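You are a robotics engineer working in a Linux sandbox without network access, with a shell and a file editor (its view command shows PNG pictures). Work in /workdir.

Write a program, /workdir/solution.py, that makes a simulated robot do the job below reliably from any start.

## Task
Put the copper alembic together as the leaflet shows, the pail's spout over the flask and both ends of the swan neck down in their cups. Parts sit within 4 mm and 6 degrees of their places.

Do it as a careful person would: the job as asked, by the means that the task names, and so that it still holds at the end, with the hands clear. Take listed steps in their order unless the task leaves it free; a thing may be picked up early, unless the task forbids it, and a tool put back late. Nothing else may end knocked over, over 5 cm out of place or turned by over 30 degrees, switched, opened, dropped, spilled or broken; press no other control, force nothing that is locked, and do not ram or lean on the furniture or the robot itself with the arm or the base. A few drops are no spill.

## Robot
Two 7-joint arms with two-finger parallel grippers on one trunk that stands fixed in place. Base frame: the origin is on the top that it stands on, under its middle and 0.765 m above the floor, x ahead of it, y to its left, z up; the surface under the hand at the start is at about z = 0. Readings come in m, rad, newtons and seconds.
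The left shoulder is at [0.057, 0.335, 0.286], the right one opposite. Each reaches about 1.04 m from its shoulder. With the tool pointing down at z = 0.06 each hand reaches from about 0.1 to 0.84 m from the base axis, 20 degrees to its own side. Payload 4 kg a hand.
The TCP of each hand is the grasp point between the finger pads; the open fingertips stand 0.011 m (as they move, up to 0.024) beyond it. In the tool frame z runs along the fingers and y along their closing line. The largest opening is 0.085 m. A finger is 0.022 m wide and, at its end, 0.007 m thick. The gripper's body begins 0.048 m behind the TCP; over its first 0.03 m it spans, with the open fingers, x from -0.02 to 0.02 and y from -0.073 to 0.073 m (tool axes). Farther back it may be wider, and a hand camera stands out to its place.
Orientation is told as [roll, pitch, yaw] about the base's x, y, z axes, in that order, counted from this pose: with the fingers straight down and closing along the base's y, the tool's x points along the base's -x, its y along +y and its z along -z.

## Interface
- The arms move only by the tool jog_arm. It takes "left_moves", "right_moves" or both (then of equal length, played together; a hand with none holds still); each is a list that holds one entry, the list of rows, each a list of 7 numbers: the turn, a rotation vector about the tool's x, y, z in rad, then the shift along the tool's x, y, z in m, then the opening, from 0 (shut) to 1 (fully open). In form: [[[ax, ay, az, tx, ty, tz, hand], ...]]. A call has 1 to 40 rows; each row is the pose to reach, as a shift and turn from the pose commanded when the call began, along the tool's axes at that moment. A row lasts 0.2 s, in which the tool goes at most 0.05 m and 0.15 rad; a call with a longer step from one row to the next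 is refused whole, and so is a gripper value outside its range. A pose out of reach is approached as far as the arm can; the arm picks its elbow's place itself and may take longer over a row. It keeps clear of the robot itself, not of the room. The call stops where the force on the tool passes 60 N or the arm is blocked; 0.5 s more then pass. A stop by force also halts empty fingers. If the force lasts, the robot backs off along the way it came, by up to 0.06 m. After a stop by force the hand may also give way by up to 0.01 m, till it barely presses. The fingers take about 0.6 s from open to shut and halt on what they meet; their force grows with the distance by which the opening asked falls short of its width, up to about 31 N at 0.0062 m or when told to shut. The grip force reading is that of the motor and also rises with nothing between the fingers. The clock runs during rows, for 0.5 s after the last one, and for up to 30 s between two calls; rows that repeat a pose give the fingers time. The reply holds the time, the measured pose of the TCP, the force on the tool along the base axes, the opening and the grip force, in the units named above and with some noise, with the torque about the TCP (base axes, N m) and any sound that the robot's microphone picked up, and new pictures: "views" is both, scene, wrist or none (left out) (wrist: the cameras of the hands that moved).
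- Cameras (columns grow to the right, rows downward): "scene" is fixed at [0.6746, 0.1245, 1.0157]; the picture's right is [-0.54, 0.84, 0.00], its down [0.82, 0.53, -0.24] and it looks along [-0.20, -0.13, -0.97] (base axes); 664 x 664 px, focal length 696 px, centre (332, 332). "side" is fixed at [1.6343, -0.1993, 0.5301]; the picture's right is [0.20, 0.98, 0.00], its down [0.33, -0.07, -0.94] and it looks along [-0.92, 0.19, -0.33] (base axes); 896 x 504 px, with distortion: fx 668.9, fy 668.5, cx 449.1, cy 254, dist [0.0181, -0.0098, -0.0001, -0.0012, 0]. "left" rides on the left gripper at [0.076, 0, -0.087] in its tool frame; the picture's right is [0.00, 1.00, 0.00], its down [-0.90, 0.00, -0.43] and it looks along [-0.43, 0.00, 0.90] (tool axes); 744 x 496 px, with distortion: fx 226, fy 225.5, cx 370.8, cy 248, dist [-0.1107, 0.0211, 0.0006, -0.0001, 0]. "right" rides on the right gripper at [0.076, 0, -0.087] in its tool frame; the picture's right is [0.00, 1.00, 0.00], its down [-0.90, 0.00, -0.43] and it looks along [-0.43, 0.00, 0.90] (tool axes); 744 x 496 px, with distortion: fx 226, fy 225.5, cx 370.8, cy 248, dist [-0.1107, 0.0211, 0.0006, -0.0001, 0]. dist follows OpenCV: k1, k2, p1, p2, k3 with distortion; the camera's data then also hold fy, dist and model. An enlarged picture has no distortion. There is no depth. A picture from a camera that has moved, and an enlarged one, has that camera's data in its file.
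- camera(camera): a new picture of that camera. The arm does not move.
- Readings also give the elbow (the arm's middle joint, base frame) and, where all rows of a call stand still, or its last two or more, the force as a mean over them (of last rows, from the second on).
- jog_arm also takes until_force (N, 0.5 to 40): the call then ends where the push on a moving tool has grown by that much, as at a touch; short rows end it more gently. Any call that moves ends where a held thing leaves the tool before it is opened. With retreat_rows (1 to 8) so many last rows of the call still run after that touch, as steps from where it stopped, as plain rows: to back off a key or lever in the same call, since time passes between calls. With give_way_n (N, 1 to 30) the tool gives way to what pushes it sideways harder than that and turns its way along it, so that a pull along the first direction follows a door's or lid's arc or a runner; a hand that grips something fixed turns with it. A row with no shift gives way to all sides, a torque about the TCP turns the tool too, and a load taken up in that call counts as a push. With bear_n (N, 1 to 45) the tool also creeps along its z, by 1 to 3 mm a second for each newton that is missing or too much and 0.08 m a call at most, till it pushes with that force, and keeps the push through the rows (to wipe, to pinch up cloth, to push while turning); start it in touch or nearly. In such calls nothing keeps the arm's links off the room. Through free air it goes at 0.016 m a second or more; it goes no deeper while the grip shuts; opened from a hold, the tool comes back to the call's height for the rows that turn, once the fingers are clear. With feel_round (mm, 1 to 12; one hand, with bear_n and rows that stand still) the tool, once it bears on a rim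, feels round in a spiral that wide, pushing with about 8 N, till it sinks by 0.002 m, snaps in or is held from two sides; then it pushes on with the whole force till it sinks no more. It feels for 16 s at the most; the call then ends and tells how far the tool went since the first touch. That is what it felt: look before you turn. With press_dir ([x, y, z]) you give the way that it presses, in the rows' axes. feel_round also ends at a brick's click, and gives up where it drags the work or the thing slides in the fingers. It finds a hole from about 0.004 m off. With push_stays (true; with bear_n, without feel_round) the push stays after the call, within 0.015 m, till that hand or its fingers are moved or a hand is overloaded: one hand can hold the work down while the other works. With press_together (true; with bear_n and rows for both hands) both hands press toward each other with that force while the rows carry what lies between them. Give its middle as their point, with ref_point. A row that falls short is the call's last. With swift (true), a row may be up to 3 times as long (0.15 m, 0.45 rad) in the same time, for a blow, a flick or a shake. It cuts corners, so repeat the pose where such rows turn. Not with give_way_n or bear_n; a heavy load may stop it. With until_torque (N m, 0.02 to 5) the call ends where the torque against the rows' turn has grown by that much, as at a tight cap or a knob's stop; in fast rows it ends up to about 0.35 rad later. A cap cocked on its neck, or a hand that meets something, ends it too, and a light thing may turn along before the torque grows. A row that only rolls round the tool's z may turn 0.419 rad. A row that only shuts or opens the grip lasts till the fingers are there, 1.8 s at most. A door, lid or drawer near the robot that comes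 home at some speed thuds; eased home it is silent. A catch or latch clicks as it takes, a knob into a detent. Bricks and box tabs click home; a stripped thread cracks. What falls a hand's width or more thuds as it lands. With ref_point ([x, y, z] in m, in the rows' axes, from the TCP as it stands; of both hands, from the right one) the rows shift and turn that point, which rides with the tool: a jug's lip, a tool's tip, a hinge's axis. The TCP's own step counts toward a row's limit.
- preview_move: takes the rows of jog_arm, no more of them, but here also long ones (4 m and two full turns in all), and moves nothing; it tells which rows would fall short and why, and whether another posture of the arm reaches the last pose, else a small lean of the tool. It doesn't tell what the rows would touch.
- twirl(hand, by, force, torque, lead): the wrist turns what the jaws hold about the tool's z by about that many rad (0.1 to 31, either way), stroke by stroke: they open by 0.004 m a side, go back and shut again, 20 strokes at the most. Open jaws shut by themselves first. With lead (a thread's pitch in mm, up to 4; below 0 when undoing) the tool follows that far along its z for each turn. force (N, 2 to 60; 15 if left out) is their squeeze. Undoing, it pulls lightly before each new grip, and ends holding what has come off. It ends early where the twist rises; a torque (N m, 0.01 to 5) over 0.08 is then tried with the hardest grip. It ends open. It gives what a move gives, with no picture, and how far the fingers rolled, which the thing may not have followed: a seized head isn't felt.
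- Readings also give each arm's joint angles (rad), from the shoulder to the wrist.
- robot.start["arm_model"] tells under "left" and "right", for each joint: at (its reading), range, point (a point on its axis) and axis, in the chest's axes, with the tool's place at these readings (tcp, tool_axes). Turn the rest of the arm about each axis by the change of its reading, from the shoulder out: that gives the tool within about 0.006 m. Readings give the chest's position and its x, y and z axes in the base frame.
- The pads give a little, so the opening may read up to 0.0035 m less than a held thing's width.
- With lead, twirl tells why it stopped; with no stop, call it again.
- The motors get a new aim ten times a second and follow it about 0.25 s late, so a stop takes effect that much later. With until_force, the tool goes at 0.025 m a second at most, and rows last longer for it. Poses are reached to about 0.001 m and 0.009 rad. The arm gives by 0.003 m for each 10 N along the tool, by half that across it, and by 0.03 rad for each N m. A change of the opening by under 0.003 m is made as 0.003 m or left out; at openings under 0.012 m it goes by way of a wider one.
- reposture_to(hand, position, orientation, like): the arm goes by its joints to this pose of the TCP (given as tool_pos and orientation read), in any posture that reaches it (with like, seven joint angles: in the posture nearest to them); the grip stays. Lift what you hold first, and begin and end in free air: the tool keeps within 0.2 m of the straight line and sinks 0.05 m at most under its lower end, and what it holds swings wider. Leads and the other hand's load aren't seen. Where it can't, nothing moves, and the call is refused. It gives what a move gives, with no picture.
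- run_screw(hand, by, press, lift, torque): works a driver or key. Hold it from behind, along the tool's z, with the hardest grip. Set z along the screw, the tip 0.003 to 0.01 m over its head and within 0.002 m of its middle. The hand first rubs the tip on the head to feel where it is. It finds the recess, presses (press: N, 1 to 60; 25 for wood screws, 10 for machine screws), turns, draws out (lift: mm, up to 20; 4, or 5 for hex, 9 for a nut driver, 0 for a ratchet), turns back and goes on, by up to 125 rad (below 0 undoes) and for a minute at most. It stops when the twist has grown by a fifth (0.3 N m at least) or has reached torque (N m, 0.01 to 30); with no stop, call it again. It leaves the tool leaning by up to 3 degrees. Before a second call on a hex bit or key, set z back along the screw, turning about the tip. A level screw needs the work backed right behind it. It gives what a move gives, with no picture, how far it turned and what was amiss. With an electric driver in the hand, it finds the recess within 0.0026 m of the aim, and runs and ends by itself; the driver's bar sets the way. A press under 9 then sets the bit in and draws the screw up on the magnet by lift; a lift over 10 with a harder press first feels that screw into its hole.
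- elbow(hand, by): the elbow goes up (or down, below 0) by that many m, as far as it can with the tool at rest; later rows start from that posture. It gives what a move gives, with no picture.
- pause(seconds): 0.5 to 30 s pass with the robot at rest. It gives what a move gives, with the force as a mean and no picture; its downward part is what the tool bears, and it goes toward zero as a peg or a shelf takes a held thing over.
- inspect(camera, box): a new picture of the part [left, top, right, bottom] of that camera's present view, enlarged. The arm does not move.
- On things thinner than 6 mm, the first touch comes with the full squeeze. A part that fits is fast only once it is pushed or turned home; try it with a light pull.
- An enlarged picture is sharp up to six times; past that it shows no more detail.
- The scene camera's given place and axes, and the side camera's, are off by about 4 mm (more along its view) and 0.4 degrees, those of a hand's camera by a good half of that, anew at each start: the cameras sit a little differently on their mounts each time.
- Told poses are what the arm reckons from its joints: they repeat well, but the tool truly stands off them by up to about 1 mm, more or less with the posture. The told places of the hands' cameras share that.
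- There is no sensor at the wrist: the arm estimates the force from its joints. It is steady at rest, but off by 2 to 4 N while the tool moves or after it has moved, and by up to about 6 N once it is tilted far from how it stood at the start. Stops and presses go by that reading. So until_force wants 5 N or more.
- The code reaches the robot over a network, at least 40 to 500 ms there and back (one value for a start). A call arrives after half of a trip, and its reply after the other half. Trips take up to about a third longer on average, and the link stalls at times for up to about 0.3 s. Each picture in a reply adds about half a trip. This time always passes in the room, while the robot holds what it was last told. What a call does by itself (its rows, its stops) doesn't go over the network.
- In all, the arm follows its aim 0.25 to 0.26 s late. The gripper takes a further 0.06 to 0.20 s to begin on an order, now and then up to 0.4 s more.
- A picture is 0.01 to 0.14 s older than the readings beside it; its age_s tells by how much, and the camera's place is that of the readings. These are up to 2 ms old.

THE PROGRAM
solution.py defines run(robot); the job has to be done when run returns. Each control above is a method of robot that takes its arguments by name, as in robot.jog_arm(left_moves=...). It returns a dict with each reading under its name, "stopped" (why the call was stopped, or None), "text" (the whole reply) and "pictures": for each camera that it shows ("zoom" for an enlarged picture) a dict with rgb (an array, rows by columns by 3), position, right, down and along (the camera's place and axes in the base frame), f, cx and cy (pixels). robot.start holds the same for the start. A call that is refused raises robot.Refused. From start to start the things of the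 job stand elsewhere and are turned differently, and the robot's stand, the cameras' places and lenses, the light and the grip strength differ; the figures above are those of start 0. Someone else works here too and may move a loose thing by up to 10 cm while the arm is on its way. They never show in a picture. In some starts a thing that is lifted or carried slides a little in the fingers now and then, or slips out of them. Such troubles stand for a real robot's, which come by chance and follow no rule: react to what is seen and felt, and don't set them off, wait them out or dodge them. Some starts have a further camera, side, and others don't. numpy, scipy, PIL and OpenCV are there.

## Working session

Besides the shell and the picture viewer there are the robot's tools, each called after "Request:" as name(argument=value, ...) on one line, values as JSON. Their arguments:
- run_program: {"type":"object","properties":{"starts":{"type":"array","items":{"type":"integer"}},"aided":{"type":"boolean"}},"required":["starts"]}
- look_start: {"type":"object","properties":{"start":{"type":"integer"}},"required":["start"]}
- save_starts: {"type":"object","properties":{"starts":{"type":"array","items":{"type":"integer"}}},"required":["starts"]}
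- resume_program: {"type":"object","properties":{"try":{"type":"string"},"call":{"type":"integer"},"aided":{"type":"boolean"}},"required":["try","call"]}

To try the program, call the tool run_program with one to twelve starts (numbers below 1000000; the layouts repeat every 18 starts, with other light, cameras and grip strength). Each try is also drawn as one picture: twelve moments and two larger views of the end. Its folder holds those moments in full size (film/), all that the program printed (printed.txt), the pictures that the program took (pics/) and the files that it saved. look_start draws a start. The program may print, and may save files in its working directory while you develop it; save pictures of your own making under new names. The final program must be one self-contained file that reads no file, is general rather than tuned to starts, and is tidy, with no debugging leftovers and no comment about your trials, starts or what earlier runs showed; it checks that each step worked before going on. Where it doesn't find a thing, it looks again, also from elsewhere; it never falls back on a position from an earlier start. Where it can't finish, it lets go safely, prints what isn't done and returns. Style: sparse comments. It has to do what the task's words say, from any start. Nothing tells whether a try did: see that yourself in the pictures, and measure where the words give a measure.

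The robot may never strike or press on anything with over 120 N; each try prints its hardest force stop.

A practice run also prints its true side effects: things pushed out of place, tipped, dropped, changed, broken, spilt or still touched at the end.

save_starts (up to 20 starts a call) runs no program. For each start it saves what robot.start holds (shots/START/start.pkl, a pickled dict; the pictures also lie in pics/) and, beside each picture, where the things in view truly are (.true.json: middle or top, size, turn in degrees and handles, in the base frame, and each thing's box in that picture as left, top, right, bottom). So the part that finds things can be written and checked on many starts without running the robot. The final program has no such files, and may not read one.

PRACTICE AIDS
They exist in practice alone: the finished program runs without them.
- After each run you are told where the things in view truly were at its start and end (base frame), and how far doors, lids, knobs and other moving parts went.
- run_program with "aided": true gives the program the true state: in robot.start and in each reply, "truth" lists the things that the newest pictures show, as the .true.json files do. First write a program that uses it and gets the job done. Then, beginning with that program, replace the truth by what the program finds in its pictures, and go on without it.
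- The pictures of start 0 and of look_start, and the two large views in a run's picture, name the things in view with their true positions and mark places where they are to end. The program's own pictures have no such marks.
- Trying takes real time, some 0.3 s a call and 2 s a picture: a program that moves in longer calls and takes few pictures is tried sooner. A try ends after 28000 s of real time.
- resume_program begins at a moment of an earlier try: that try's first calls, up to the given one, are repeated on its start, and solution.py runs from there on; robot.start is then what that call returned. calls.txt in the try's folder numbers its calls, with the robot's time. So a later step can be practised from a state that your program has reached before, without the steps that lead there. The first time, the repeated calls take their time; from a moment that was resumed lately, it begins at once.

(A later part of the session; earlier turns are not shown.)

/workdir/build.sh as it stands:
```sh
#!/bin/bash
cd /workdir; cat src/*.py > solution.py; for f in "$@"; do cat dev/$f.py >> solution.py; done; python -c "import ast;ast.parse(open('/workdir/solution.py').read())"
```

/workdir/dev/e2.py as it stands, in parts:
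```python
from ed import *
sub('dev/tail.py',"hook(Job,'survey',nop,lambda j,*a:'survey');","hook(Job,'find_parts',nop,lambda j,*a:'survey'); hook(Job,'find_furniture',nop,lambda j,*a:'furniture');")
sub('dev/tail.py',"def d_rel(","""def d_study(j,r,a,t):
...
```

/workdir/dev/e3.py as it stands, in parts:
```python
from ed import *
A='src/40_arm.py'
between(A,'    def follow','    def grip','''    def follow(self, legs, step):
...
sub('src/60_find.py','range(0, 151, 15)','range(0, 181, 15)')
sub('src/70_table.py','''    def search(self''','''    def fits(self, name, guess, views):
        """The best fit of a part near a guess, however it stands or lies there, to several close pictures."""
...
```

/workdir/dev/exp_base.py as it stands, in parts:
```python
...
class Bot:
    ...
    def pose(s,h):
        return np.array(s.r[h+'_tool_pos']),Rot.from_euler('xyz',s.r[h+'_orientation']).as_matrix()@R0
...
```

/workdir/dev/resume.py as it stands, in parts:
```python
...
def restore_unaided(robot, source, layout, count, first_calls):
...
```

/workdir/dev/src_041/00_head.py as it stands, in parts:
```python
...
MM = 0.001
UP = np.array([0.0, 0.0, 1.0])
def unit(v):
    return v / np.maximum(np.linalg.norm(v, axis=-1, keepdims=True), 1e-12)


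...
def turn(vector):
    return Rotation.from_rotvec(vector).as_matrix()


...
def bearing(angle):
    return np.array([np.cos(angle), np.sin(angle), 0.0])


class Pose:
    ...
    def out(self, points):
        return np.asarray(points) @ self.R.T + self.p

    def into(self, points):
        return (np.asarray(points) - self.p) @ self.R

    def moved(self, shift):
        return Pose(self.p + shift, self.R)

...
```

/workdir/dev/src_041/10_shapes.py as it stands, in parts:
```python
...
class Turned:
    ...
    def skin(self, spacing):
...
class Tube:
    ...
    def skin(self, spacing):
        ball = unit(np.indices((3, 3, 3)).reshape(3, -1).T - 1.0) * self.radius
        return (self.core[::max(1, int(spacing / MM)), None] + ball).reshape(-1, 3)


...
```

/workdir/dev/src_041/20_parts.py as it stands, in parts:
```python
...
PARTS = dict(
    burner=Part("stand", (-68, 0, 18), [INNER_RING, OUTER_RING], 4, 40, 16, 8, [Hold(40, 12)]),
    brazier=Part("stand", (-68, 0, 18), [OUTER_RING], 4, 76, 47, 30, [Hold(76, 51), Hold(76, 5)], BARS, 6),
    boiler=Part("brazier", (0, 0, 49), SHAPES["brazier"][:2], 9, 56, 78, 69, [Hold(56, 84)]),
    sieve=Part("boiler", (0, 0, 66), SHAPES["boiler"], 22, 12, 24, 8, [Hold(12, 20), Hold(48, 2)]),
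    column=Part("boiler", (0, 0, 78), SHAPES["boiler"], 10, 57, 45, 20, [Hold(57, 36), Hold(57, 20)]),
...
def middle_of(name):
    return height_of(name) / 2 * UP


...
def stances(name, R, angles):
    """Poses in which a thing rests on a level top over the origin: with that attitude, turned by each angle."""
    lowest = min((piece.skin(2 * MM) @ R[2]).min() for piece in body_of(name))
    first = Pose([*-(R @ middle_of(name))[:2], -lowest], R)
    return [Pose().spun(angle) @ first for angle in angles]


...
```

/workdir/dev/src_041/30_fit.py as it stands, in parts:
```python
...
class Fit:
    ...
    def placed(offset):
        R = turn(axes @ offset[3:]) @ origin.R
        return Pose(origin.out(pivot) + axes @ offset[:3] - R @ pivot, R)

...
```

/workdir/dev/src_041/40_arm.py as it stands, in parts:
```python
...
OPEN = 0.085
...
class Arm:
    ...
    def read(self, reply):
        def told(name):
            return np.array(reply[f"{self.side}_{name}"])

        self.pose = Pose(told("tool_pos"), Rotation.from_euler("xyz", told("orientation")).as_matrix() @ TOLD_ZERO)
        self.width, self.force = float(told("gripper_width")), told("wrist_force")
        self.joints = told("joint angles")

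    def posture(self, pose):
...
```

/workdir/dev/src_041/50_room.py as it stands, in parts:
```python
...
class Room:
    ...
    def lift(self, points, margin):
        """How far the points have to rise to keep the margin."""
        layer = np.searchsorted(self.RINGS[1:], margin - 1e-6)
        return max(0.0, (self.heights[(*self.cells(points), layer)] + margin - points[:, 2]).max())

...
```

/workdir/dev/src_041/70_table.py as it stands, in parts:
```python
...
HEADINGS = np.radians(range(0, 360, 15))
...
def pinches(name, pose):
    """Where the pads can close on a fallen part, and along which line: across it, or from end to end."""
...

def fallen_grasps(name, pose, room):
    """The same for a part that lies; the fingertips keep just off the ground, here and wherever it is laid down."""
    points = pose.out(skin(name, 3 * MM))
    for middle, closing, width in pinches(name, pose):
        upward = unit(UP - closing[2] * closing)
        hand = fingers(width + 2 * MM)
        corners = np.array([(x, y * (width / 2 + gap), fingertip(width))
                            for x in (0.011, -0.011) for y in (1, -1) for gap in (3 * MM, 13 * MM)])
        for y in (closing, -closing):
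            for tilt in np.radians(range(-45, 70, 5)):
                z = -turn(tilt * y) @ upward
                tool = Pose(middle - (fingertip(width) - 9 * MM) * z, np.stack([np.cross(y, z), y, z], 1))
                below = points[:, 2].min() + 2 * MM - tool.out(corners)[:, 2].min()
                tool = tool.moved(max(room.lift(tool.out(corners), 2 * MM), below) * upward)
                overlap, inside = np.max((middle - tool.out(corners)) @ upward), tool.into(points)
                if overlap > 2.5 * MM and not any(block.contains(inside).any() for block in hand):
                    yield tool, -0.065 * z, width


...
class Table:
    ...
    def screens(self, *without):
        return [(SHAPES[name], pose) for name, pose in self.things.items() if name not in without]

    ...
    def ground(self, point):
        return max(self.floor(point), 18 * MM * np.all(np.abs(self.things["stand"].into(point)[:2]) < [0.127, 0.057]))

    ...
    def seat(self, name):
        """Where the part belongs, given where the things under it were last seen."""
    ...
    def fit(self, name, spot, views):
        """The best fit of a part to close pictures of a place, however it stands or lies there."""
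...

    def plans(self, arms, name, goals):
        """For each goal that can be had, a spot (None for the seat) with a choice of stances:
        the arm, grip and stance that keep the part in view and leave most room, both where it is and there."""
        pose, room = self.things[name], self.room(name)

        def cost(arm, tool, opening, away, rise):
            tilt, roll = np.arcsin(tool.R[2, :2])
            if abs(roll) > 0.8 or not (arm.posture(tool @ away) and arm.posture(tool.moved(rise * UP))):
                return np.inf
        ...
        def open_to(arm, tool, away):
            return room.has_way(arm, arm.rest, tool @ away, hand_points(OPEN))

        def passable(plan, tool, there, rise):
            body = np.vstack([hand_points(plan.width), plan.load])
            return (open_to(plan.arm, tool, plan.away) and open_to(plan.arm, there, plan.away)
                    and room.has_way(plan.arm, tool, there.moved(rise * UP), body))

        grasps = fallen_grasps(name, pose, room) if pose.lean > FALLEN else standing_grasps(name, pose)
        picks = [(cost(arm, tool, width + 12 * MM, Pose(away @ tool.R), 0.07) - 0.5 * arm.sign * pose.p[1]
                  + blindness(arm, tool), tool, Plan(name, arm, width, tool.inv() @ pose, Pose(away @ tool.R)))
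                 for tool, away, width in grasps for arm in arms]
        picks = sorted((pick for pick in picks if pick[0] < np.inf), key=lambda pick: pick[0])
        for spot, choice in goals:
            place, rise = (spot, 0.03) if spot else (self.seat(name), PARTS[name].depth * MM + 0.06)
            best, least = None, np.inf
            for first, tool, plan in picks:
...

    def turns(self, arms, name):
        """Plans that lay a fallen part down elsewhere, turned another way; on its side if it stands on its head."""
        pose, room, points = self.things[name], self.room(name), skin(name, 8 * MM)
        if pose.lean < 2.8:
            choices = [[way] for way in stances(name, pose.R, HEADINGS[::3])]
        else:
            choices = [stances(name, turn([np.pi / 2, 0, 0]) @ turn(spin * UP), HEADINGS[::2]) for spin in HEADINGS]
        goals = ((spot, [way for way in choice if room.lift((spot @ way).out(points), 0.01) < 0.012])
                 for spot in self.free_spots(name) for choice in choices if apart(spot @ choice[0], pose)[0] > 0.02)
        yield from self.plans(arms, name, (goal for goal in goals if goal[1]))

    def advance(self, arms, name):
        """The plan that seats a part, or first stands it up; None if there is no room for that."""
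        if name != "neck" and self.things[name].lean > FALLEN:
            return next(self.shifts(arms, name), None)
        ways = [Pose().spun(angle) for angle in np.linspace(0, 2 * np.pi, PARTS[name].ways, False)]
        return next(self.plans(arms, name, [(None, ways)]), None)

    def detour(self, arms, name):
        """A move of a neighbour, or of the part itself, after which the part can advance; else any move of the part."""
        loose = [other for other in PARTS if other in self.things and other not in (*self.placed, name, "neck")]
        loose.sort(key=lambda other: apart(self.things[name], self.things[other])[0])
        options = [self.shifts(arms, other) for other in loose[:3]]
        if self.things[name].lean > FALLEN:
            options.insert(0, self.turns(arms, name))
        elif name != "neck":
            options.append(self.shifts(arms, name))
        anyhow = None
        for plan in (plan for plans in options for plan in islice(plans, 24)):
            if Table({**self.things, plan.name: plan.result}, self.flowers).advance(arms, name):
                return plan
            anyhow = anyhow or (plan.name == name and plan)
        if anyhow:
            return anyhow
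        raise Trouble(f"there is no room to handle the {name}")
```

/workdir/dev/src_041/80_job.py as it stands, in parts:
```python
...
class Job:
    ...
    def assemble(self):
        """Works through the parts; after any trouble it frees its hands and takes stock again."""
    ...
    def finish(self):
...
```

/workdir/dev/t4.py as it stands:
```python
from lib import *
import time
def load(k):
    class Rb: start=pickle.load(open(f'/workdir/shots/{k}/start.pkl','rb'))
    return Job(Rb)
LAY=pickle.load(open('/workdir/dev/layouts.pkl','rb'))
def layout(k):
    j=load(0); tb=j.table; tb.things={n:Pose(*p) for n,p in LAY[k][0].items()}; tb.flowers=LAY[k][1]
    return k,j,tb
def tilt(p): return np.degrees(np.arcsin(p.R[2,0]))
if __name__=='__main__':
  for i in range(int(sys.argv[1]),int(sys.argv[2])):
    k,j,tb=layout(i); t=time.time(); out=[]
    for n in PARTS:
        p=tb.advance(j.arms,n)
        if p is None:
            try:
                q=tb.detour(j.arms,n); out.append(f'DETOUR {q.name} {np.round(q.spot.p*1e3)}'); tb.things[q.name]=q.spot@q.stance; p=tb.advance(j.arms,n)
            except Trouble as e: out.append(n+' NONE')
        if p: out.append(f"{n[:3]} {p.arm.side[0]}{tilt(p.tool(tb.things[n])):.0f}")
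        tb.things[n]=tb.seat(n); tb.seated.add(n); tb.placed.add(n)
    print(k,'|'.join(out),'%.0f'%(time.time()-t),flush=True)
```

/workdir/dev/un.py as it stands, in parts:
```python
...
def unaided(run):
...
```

View /workdir/view/s1.png

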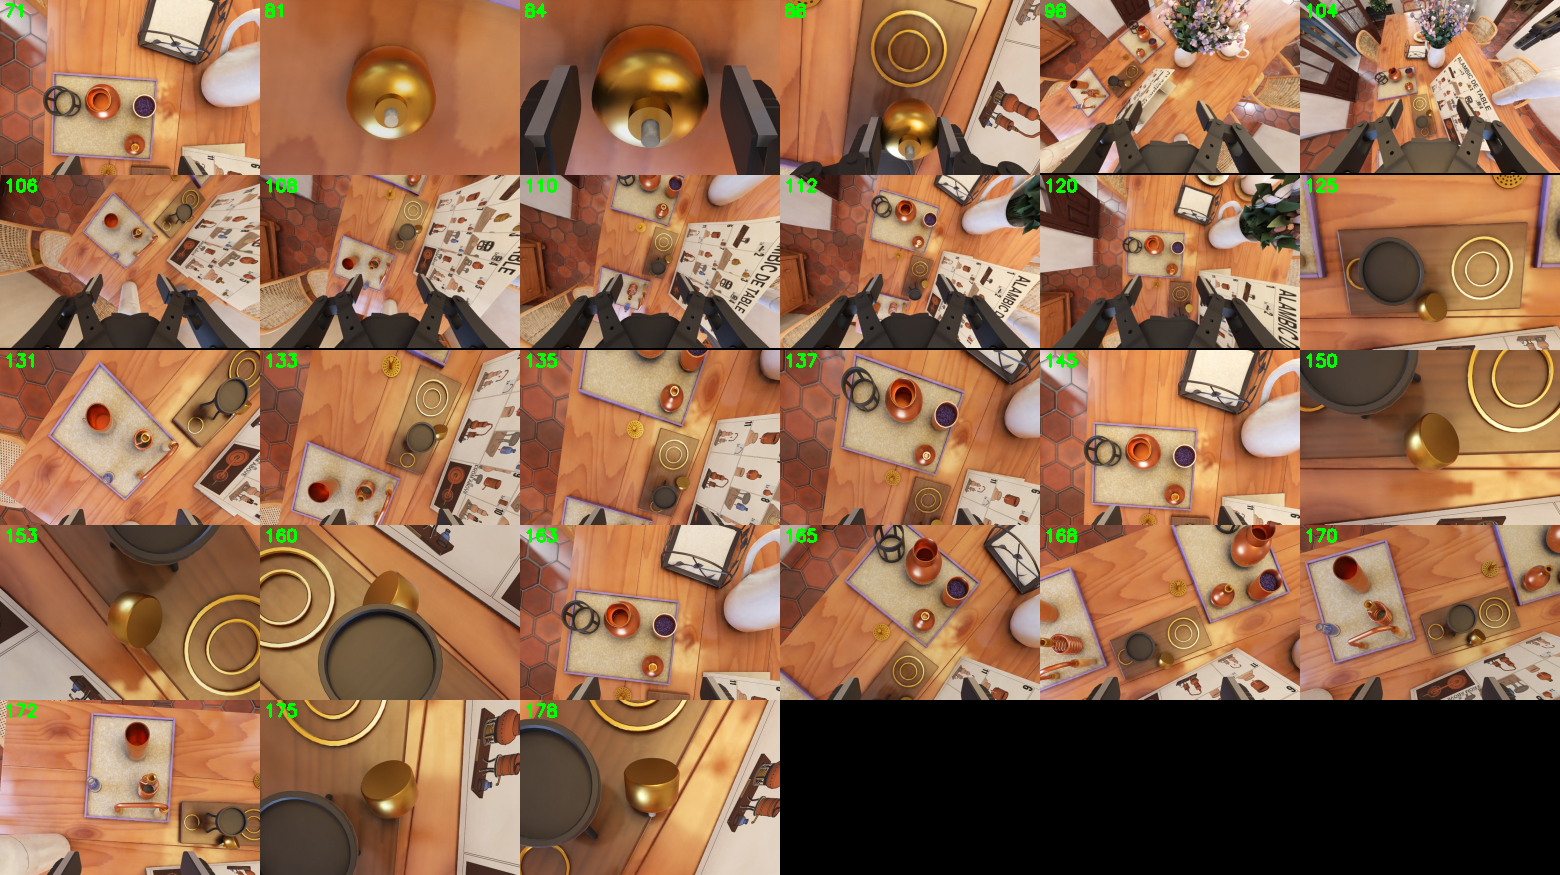

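```bash
cd /workdir/dev && cat > w1.py <<'E'
from t4 import *
import collections
LEANS=dict(burner=(132,132,90),boiler=(100,),sieve=(127,),helmet=(119,),neck=(90,-90),brazier=(90,179.9),column=(90,90,179.9),pail=(90,179.9))
def lying(n,lean,yaw):
    R=turn(np.radians(lean)*np.array([1,0,0]))@turn(UP*np.random.default_rng(int(yaw*100)).choice([-1,1])*2.1*(n=='pail'))
    return stances(n,R,[yaw])[0]
def cases(i):
    k,j,tb=layout(i%18); rng=np.random.default_rng(i+1000)
    for n in PARTS:
        room=tb.room(n)
        for _ in range(2000):
            p=tb.seat(n).p+rng.normal(0,0.06,3); p[2]=tb.ground(p)
            lean=rng.choice(LEANS.get(n,(90,))); pose=lying(n,lean,rng.uniform(0,6.28)).moved(p)
            if room.lift(pose.out(skin(n,4*MM)),0.002)<0.004: break
        tb.things[n]=pose; keep=dict(tb.things)
        yield j,tb,n,lean
        tb.things=keep; tb.things[n]=tb.seat(n); tb.seated.add(n); tb.placed.add(n)
def solve(j,tb,n):
    s=''
    for step in range(4):
        q=tb.advance(j.arms,n)
        if q: return ('direct' if step==0 else 'detour'),s
        try: q=tb.detour(j.arms,n); s+=f'D({q.name[:3]} w{q.width*1e3:.0f})'; tb.things[q.name]=q.result
        except Trouble: return 'none',s
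    return 'long',s
if __name__=='__main__':
  for i in range(int(sys.argv[1]),int(sys.argv[2])):
    for j,tb,n,lean in cases(i):
        t=time.time(); at=np.round(tb.things['stand'].into(tb.things[n].out(middle_of(n)))*1e3); kind,s=solve(j,tb,n)
        print(i,n,kind,lean,at,s,'%.0fs'%(time.time()-t),flush=True)
E
(OMP_NUM_THREADS=1 timeout 560 python w1.py 0 9 > w1a.txt & OMP_NUM_THREADS=1 timeout 560 python w1.py 9 18 > w1b.txt; wait); cat w1a.txt w1b.txt | awk '{c[$2" "$3]++} END{for(k in c) print k,c[k]}' | sort | tr '\n' ';'; echo; grep -h -E "none|long" w1a.txt w1b.txt
```

```text
boiler detour 5;boiler direct 13;brazier detour 8;brazier direct 10;burner detour 9;burner direct 9;coil detour 1;coil direct 17;column detour 8;column direct 10;flask detour 1;flask direct 17;helmet detour 4;helmet direct 14;neck detour 9;neck direct 8;neck none 1;pail detour 11;pail direct 7;sieve detour 6;sieve direct 9;sieve none 3;
3 sieve none 127 [ -5. -43.  31.]  14s
9 neck none 90 [-83.   1.  26.]  1s
10 sieve none 127 [-155.  108.   13.]  23s
17 sieve none 127 [  8. -57.  31.]  25s
```

```bash
cd /workdir && python - <<'E'
p='src/70_table.py'; s=open(p).read()
def sub(a,b):
    global s
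    assert s.count(a)==1,a
    s=s.replace(a,b)
sub('''def fallen_grasps(name, pose, room):''','''def skew_pinches(name, pose):
    """Less sure ones, for tight places: wherever the pads meet the part at two nearly opposite points."""
    points = pose.out(skin(name, 3 * MM))
    for closing in (unit(bearing(angle) + rise * UP) for angle in HEADINGS[:12] for rise in (0, 0.35, -0.35)):
        along = points @ closing
        near, far = (points[np.abs(along - end) < 0.5 * MM].mean(0) for end in (along.min(), along.max()))
        if np.linalg.norm(np.cross(far - near, closing)) < 16 * MM and np.ptp(along) < OPEN - 9 * MM:
            yield (near + far) / 2, closing, np.ptp(along)


def fallen_grasps(name, pose, room, kind):''')
sub("in pinches(name, pose):","in kind(name, pose):")
sub("def plans(self, arms, name, goals):","def plans(self, arms, name, goals, kind=pinches):")
sub("fallen_grasps(name, pose, room) if","fallen_grasps(name, pose, room, kind) if")
sub("def turns(self, arms, name):","def turns(self, arms, name, kind):")
sub("(goal for goal in goals if goal[1]))","(goal for goal in goals if goal[1]), kind)")
sub("""            options.insert(0, self.turns(arms, name))
""","""            options = [self.turns(arms, name, pinches), *options, self.turns(arms, name, skew_pinches)]
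""")
open(p,'w').write(s)
E
cd dev; cat > w2.py <<'E'
from w1 import *
from un import *
if sys.argv[1]=='real':
    view,C=unaided('041_start137'); k,j,tb=layout(137%18); del tb.things['burner']
    best=None
    for arms in ([0,0,0],[0,0,1],[1,1,0],[0,1,0]):
        V=[view(c,a,tb.screens()) for c,a in zip((150,153,160),arms)]; f=tb.fit('burner',np.array([.428,.021,.03]),V)
        print(arms,f.evidence,f.pose.out(middle_of('burner'))*1e3,np.degrees(f.pose.lean))
        if best is None or f.evidence>best.evidence: best=f
    tb.things['burner']=best.pose; pickle.dump((best.pose.p,best.pose.R),open('b137.pkl','wb')); print(solve(j,tb,'burner'))
else:
  for i,name in ((3,'sieve'),(10,'sieve'),(17,'sieve'),(9,'neck')):
    for j,tb,n,lean in cases(i):
        if n==name: t=time.time(); print(i,n,solve(j,tb,n),'%.0fs'%(time.time()-t),flush=True)
E
(OMP_NUM_THREADS=1 python w2.py real > o0.txt 2>&1 & OMP_NUM_THREADS=1 python w2.py mc; wait; cat o0.txt)
```

```text
3 sieve ('none', '') 15s
10 sieve ('detour', 'D(sie w48)') 29s
17 sieve ('detour', 'D(sie w47)') 27s
9 neck ('none', '') 1s
[0, 0, 0] 0.7199485700115119 [427.46  17.67  29.38] 132.8356325814847
[0, 0, 1] 0.774919554794962 [425.87  19.48  35.17] 136.70003370525754
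[1, 1, 0] 1.378485466057242 [427.64  20.66  34.1 ] 133.79688359796705
[0, 1, 0] 0.736361608033621 [429.35  19.73  31.63] 137.1921783936309
('detour', 'D(bur w42)')
```

```bash
cd /workdir && sed -n '86,96p' runs/041_start137/calls.txt | tr '\n' ';'; cat > dev/script.py <<'E'
job=restore_unaided(robot,'041_start137',11,0,(53,56,59,61,71))
job.assemble(); job.finish()
E
./build.sh tail resume
```

```text
86 216.7 s jog_arm;87 219.3 s jog_arm;88 219.4 s inspect;89 221.2 s jog_arm;90 222.4 s jog_arm;91 223.8 s jog_arm;92 225.4 s jog_arm;93 227.2 s jog_arm;94 232.1 s jog_arm;95 235.1 s jog_arm;96 236.8 s reposture_to;
```

Request:
resume_program(try="041_start137", call=92, aided=true)

```text
start 137: the program ran to its end; ended at 1300 s after 494 calls; force stops 0; side effects: none; picture: runs/042_start137/film.png
truly, at the start (base frame, m): alembic stand middle [0.472, 0.052, 0.049], turned 135.0 degrees; spirit burner middle [0.703, 0.141, 0.02], turned -158.0 degrees; onion helmet middle [0.652, -0.051, 0.042], turned 134.0 degrees; iron brazier ring middle [0.868, 0.015, 0.037], turned 153.0 degrees; lavender column middle [0.713, -0.138, 0.038], turned 134.0 degrees; copper boiler middle [0.795, -0.065, 0.052], turned 134.0 degrees; swan neck middle [0.31, 0.247, 0.075], turned 134.0 degrees; brass sieve middle [0.638, 0.069, 0.015], turned 102.0 degrees; cooling coil middle [0.369, 0.274, 0.061], turned 87.0 degrees; cooling pail middle [0.428, 0.394, 0.046], turned 75.0 degrees; blue glass flask middle [0.27, 0.382, 0.036], turned -98.0 degrees; flower bunch middle [0.606, -0.35, 0.254], turned 45.0 degrees; alembic part tray middle [0.379, 0.355, 0.043], turned 134.0 degrees; teapot lid middle [0.711, -0.69, 0.146], turned 45.0 degrees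; flower jug middle [0.633, -0.352, 0.101], turned -5.0 degrees; teapot middle [0.715, -0.685, 0.074], turned 41.0 degrees
truly, at the end (base frame, m): alembic stand middle [0.472, 0.052, 0.049], turned 135.0 degrees; spirit burner middle [0.521, 0.005, 0.038], turned -113.0 degrees; onion helmet middle [0.522, 0.003, 0.229], turned 150.0 degrees; iron brazier ring middle [0.521, 0.004, 0.047], turned 73.0 degrees; lavender column middle [0.522, 0.003, 0.175], turned 150.0 degrees; copper boiler middle [0.522, 0.004, 0.111], turned -165.0 degrees; swan neck middle [0.482, 0.044, 0.251], turned 135.0 degrees; brass sieve middle [0.522, 0.004, 0.148], turned 99.0 degrees; cooling coil middle [0.441, 0.084, 0.147], turned 135.0 degrees; cooling pail middle [0.429, 0.095, 0.13], turned 137.0 degrees; blue glass flask middle [0.4, 0.124, 0.046], turned -38.0 degrees; flower bunch middle [0.606, -0.35, 0.254], turned 45.0 degrees; alembic leaflet middle [0.323, -0.094, 0.133], turned 141.0 degrees; alembic part tray middle [0.379, 0.355, 0.043], turned 134.0 degrees
Setback: the left arm did not arrive (stopped in row 7 (left hand): the held thing left the tool; the commanded pose is now the measured one).
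The alembic is put together.
```

```bash
cd /workdir && ./build.sh; d=$(ls -d runs/*_start137 | tail -1); cp -al $d dev/data/; grep -v -E "straighten" $d/log.txt | cut -c1-200 | sed -n '12,60p'
```

```text
[1 225s] {'burner': ([0.428, 0.021, 0.033], 133), 'brazier': ([0.868, 0.015, 0.037], 0), 'boiler': ([0.795, -0.065, 0.052], 0), 'sieve': ([0.638, 0.069, 0.015], 0), 'column': ([0.713, -0.138, 0.038], 
[3 228s] calib left e1.71 s1.00 [ 0.6 -0.2 -0.7] [-0.8 -0.4  0.2]
[5 230s] calib right e1.76 s1.00 [-2.7 -2.8 -2.5] [-0.2 -0.8  0.9]
[32 287s] SEARCH 1.0 stan 155|tray 143|seco 143 MISS|leaf 185 cpu 18
[50 339s] SEARCH 0.85 seco 110 cpu 5
[53 349s]   see examine stand : stand e1.20 s1.00 shift [-0.3 -1.  -0. ] vs truth [ 0.2 -0.4 -0. ] yaw 0
[70 383s] SEARCH 1.0 burn 72 MISS E210|braz 175|boil 141|siev 143|colu 201|helm 158|flas 96 MISS|pail 168|coil 122|neck 140 cpu 35
[85 447s] STUDY burner e1.17 at [429.  22.  35.] lean 134 guess off 6 | truth err [1. 1. 2.] tilt 133 cpu 11
[85 447s] STUDY flask e0.32 at [453.  11.  36.] lean 86 guess off 20 | truth err [ 183. -371.    0.] tilt 0 cpu 8
[98 485s] SEARCH 0.85 flas 123 cpu 2
[112 513s] STUDY burner e1.52 at [428.  21.  35.] lean 134 guess off 1 | truth err [0. 0. 2.] tilt 133 cpu 10
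[112 513s] PLAN burner none cpu 0.3
[112 513s] DETOUR
[112 513s] SHIFT burner left [434.  20.  50.] w42 head -90->-0 tilt -5->-5 FALLEN cpu 16.7 [506. 171.   0.] lean 134
[115 545s]   see take burner : burner e1.63 s1.00 shift [-0.5 -0.8 -0. ] vs truth [13.2 -4.6 45.4] yaw -76
[117 550s]   guarded True err [-0.3 -0.2 -0.2] F [ 0.4 -1.7 -0.6] lag [ 0.1  0.5 -0.3]
[118 550s]   see take burner : burner e1.59 s1.00 shift [ 0.3 -0.1 -0. ] vs truth [13.5 -4.7 45.4] yaw -75
[123 560s]   hand e1.60 s1.00 shift [-0.7  0.1  0.6] turn [-0. -1.  0.] w 41.9 SLID
[125 563s]   guarded True err [-0.1 -0.3  4.2] F [-0.5 -0.1  9.6] lag [-0.6 -0.2  0.1]
[144 604s] STUDY burner e1.55 at [505. 171.  17.] lean 134 guess off 1 | truth err [-1. -0.  2.] tilt 134 cpu 11
[144 604s] SHIFT burner left [509. 168.  35.] w40 head -104->-101 tilt -34->61 FALLEN cpu 0.8 [506. 171.   0.] lean 38
[148 622s]   see take burner : burner e1.04 s1.00 shift [ 0.6 -2.5 -0. ] vs truth [ 4.  10.8 45.5] yaw -69
[150 627s]   guarded True err [ 0.1  0.4 -0.3] F [ 1.2 -1.3 -1.4] lag [0.1 0.1 0.2]
[151 627s]   see take burner : burner e1.06 s1.00 shift [-0.7  0.1 -0. ] vs truth [ 3.3 10.9 45.5] yaw -68
[159 640s]   hand e1.42 s1.00 shift [-0.9  0.1  1.6] turn [-0.  -0.2  0.1] w 39.7 SLID
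[161 643s]    !! jog_arm stopped in row 4 (left hand): the force on the tool changed by as much as was asked; the commanded pose now lies on the row's line, as far along as the tool got [] at [0.5169,
[161 643s]   guarded False err [0.1 0.1 4.7] F [0.1 0.5 1.5] lag [ 0.3 -0.  -0.7]
[183 687s] STUDY burner e1.46 at [517. 193.  20.] lean 0 guess off 24 | truth err [-0. -0.  0.] tilt 0 cpu 11
[183 687s] PLAN burner left [517. 193.  33.] w40 head -15->-15 tilt -0->-0 cost cpu 0.5
[187 707s]   see take burner : burner e1.46 s1.00 shift [ 0.7  0.2 -0. ] vs truth [ 0.2 -0.1  0.9] yaw 114
[189 711s]   guarded True err [-0.2  0.5 -0.1] F [-0.6  0.2  0.8] lag [ 0.5  0.2 -0.1]
[190 711s]   see take burner : burner e1.53 s1.00 shift [-0.3 -0.1 -0. ] vs truth [-0.1 -0.2  0.9] yaw 114
[193 718s]   hand e1.31 s1.00 shift [-0.2 -0.   0.2] turn [ 0.   0.6 -0. ] w 39.7 
[193 718s]   see put burner : stand e1.32 s1.00 shift [-0.6  0.4 -0. ] vs truth [-0.4  0.  -0. ] yaw 0
[195 721s]   hand e1.28 s1.00 shift [-0.1  0.   0.2] turn [-0.  -0.1  0. ] w 39.7 
[195 721s]   see put burner : stand e1.32 s1.00 shift [0.7 0.1 0. ] vs truth [ 0.3  0.1 -0. ] yaw 0
[198 726s]   hand e1.47 s1.00 shift [ 0.2 -0.  -0.3] turn [0. 0. 0.] w 39.7 
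[200 729s]   guarded True err [0.4 0.3 2.4] F [-0.4  0.2  4.5] lag [0.4 0.3 0.2]
[204 734s]   sits burner True e1.33 s1.00 off [ 0.8 -0.   0.2] lean 1.3 vs truth [ 0.5 -0.7  0.2] yaw 113 [0.018, 0.057]
[207 740s]   see examine brazier : brazier e0.95 s1.00 shift [-2.1 -0.8  0. ] vs truth [-0.6 -1.3  0. ] yaw -119
[207 740s] PLAN brazier left [865.  19.  59.] w76 head -60->-139 tilt 40->40 cost cpu 0.2
[210 746s]   see take brazier : brazier e1.06 s1.00 shift [-0.  -0.3  0. ] vs truth [-0.6 -1.6  0. ] yaw -120
[212 751s]   guarded True err [ 0.1  0.4 -0.6] F [-0.1 -1.1  0.5] lag [-0.6  0.4 -0.7]
[213 751s]   see take brazier : brazier e1.08 s0.98 shift [-0.2  0.5  0. ] vs truth [-0.8 -1.1  0. ] yaw -120
[218 761s]   hand e1.07 s0.98 shift [-0.8  0.   1.8] turn [-0.5  0.2  0.2] w 75.5 SLID
[218 761s]   see put brazier : stand e1.43 s0.79 shift [-1. -1. -0.] vs truth [-0.6 -0.9 -0. ] yaw 0
[221 766s]   hand e0.99 s1.00 shift [-4.  -0.   4.8] turn [-0.3 -1.6  0.3] w 75.5 SLID
[223 771s]   guarded True err [0.3 0.2 1.9] F [ 0.2 -0.4  4.9] lag [-0.1  0.3  0.3]
[227 776s]   sits brazier True e1.08 s1.00 off [-0.1  0.   0.2] lean 0.2 vs truth [-0.4 -0.6  0.2] yaw -119 [0.018, 0.076]
```

```bash
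cd /workdir && diff <(cat src/*.py) solution.py && echo clean; cp -r src dev/src_043; awk 'length>120' solution.py | wc -l; wc -l solution.py; python - <<'E'
import ast,re,collections
s=open('/workdir/solution.py').read(); t=ast.parse(s)
words=collections.Counter(re.findall(r'\w+',s)); names=set()
for n in ast.walk(t):
    if isinstance(n,(ast.FunctionDef,ast.ClassDef)): names.add(n.name)
    elif isinstance(n,ast.Name) and isinstance(n.ctx,ast.Store): names.add(n.id)
    elif isinstance(n,ast.alias): names.add(n.asname or n.name)
print('once:',[n for n in names if words[n]<2])
st={n.attr for n in ast.walk(t) if isinstance(n,ast.Attribute) and isinstance(n.ctx,ast.Store)}; ld={n.attr for n in ast.walk(t) if isinstance(n,ast.Attribute) and isinstance(n.ctx,ast.Load)}
print('attrs never read:',st-ld)
for f in ast.walk(t):
    if isinstance(f,ast.FunctionDef):
        a={n.id for n in ast.walk(f) if isinstance(n,ast.Name) and isinstance(n.ctx,ast.Store)}|{x.arg for x in f.args.args}; b={n.id for n in ast.walk(f) if isinstance(n,ast.Name) and isinstance(n.ctx,ast.Load)}
        if a-b-{'_','self'}: print(f.name,a-b-{'_','self'})
E
grep -n -E "#|print\(" solution.py | grep -v -- "-----" | cut -c1-170
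```

```text
clean
0
1826 solution.py
once: ['__matmul__']
attrs never read: {'force'}
287:# The logarithms of red to green, of blue to green and of green.
306:    base: str             # what it rests on
307:    seat: tuple           # its place in the frame of that
308:    socket: list          # the pieces of the base that receive it
309:    depth: float          # how far it sinks in
310:    width: float          # across the grip
311:    grip: float           # height of the middle of the grip
312:    floor: float          # the fingers stay above this
314:    mark: list = None     # the pieces that show how it is turned
315:    ways: int = 24        # in how many ways round it can be seated
453:    match: float = 0.0   # share of the visible outline that lies on an edge
454:    seen: float = 0.0    # share of the outline that is in view
608:        self.others = np.vstack([np.linspace(self.rest.out(-WRIST * UP), self.rest.p, 7),   # the hand, column and mast
1053:    width: float          # of the part between the pads
1054:    held: Pose            # the part in the tool's frame
1055:    away: Pose            # where the tool is clear of the part, in that frame
1056:    stance: Pose = None   # how the part is turned at its new place
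1057:    spot: Pose = None     # that place, unless it is the seat
1148:        self.placed, self.seated = set(), set()   # let go on their seats; seen to sit right
1149:        self.unsure = {}                          # placed but not seen since, in the stand's frame
1251:        if name == "coil":   # its windings look the same from both ends, and turning them looks like shifting them
1392:MERITS = 1.0, 0.85, 0.75   # what a find needs after one, two and three sweeps
1393:PRESENT = 0.65             # the evidence that it takes to believe a close look
1394:OVER_PARTS = 0.145         # an empty hand travels this high, in case a part has been moved
1395:HOVER = 24 * MM            # a part waits this high over the rim of its socket
1411:    # ---- moving
1447:    # ---- finding
1526:        if name == "coil":   # from straight above, its cup hides most of the lead
1553:        if fit.seen > 0.25:   # else a neighbour hides it, and the grip has to tell
1644:    # ---- handling
1725:        if not table.placed:   # the empty stand is loose, so it is first checked from above its dish
1808:            except Exception as trouble:   # also a refused call, or a picture that cannot be measured
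1809:                print(f"Setback: {trouble}.")
1818:            print(f"The arms stay where they are: {trouble}.")
1820:        print(f"Not in place: {missing}." if missing else "The alembic is put together.")
```

```bash
cd /workdir && python - <<'E'
p='src/40_arm.py'; s=open(p).read()
a='''        self.width, self.force = float(told("gripper_width")), told("wrist_force")
        self.joints = told("joint angles")
'''
assert a in s
open(p,'w').write(s.replace(a,'''        self.width, self.joints = float(told("gripper_width")), told("joint angles")
'''))
open('dev/tail.py','a').write("\nArm.force=property(lambda a:np.array(LAST[a.side+'_wrist_force']))\n")
E
./build.sh; rm -r dev/src_043; cp -r src dev/src_043; grep -n "\.force" solution.py; cd dev && OMP_NUM_THREADS=1 python t4.py 0 1; md5sum ../solution.py
```

```text
0 bur r20|bra l-0|boi r10|sie l0|col r-10|hel r-0|fla l10|pai l-0|coi l-0|nec l-0 4
9c0966dae5dbcb06cb0d7dbacd28166f  ../solution.py
```

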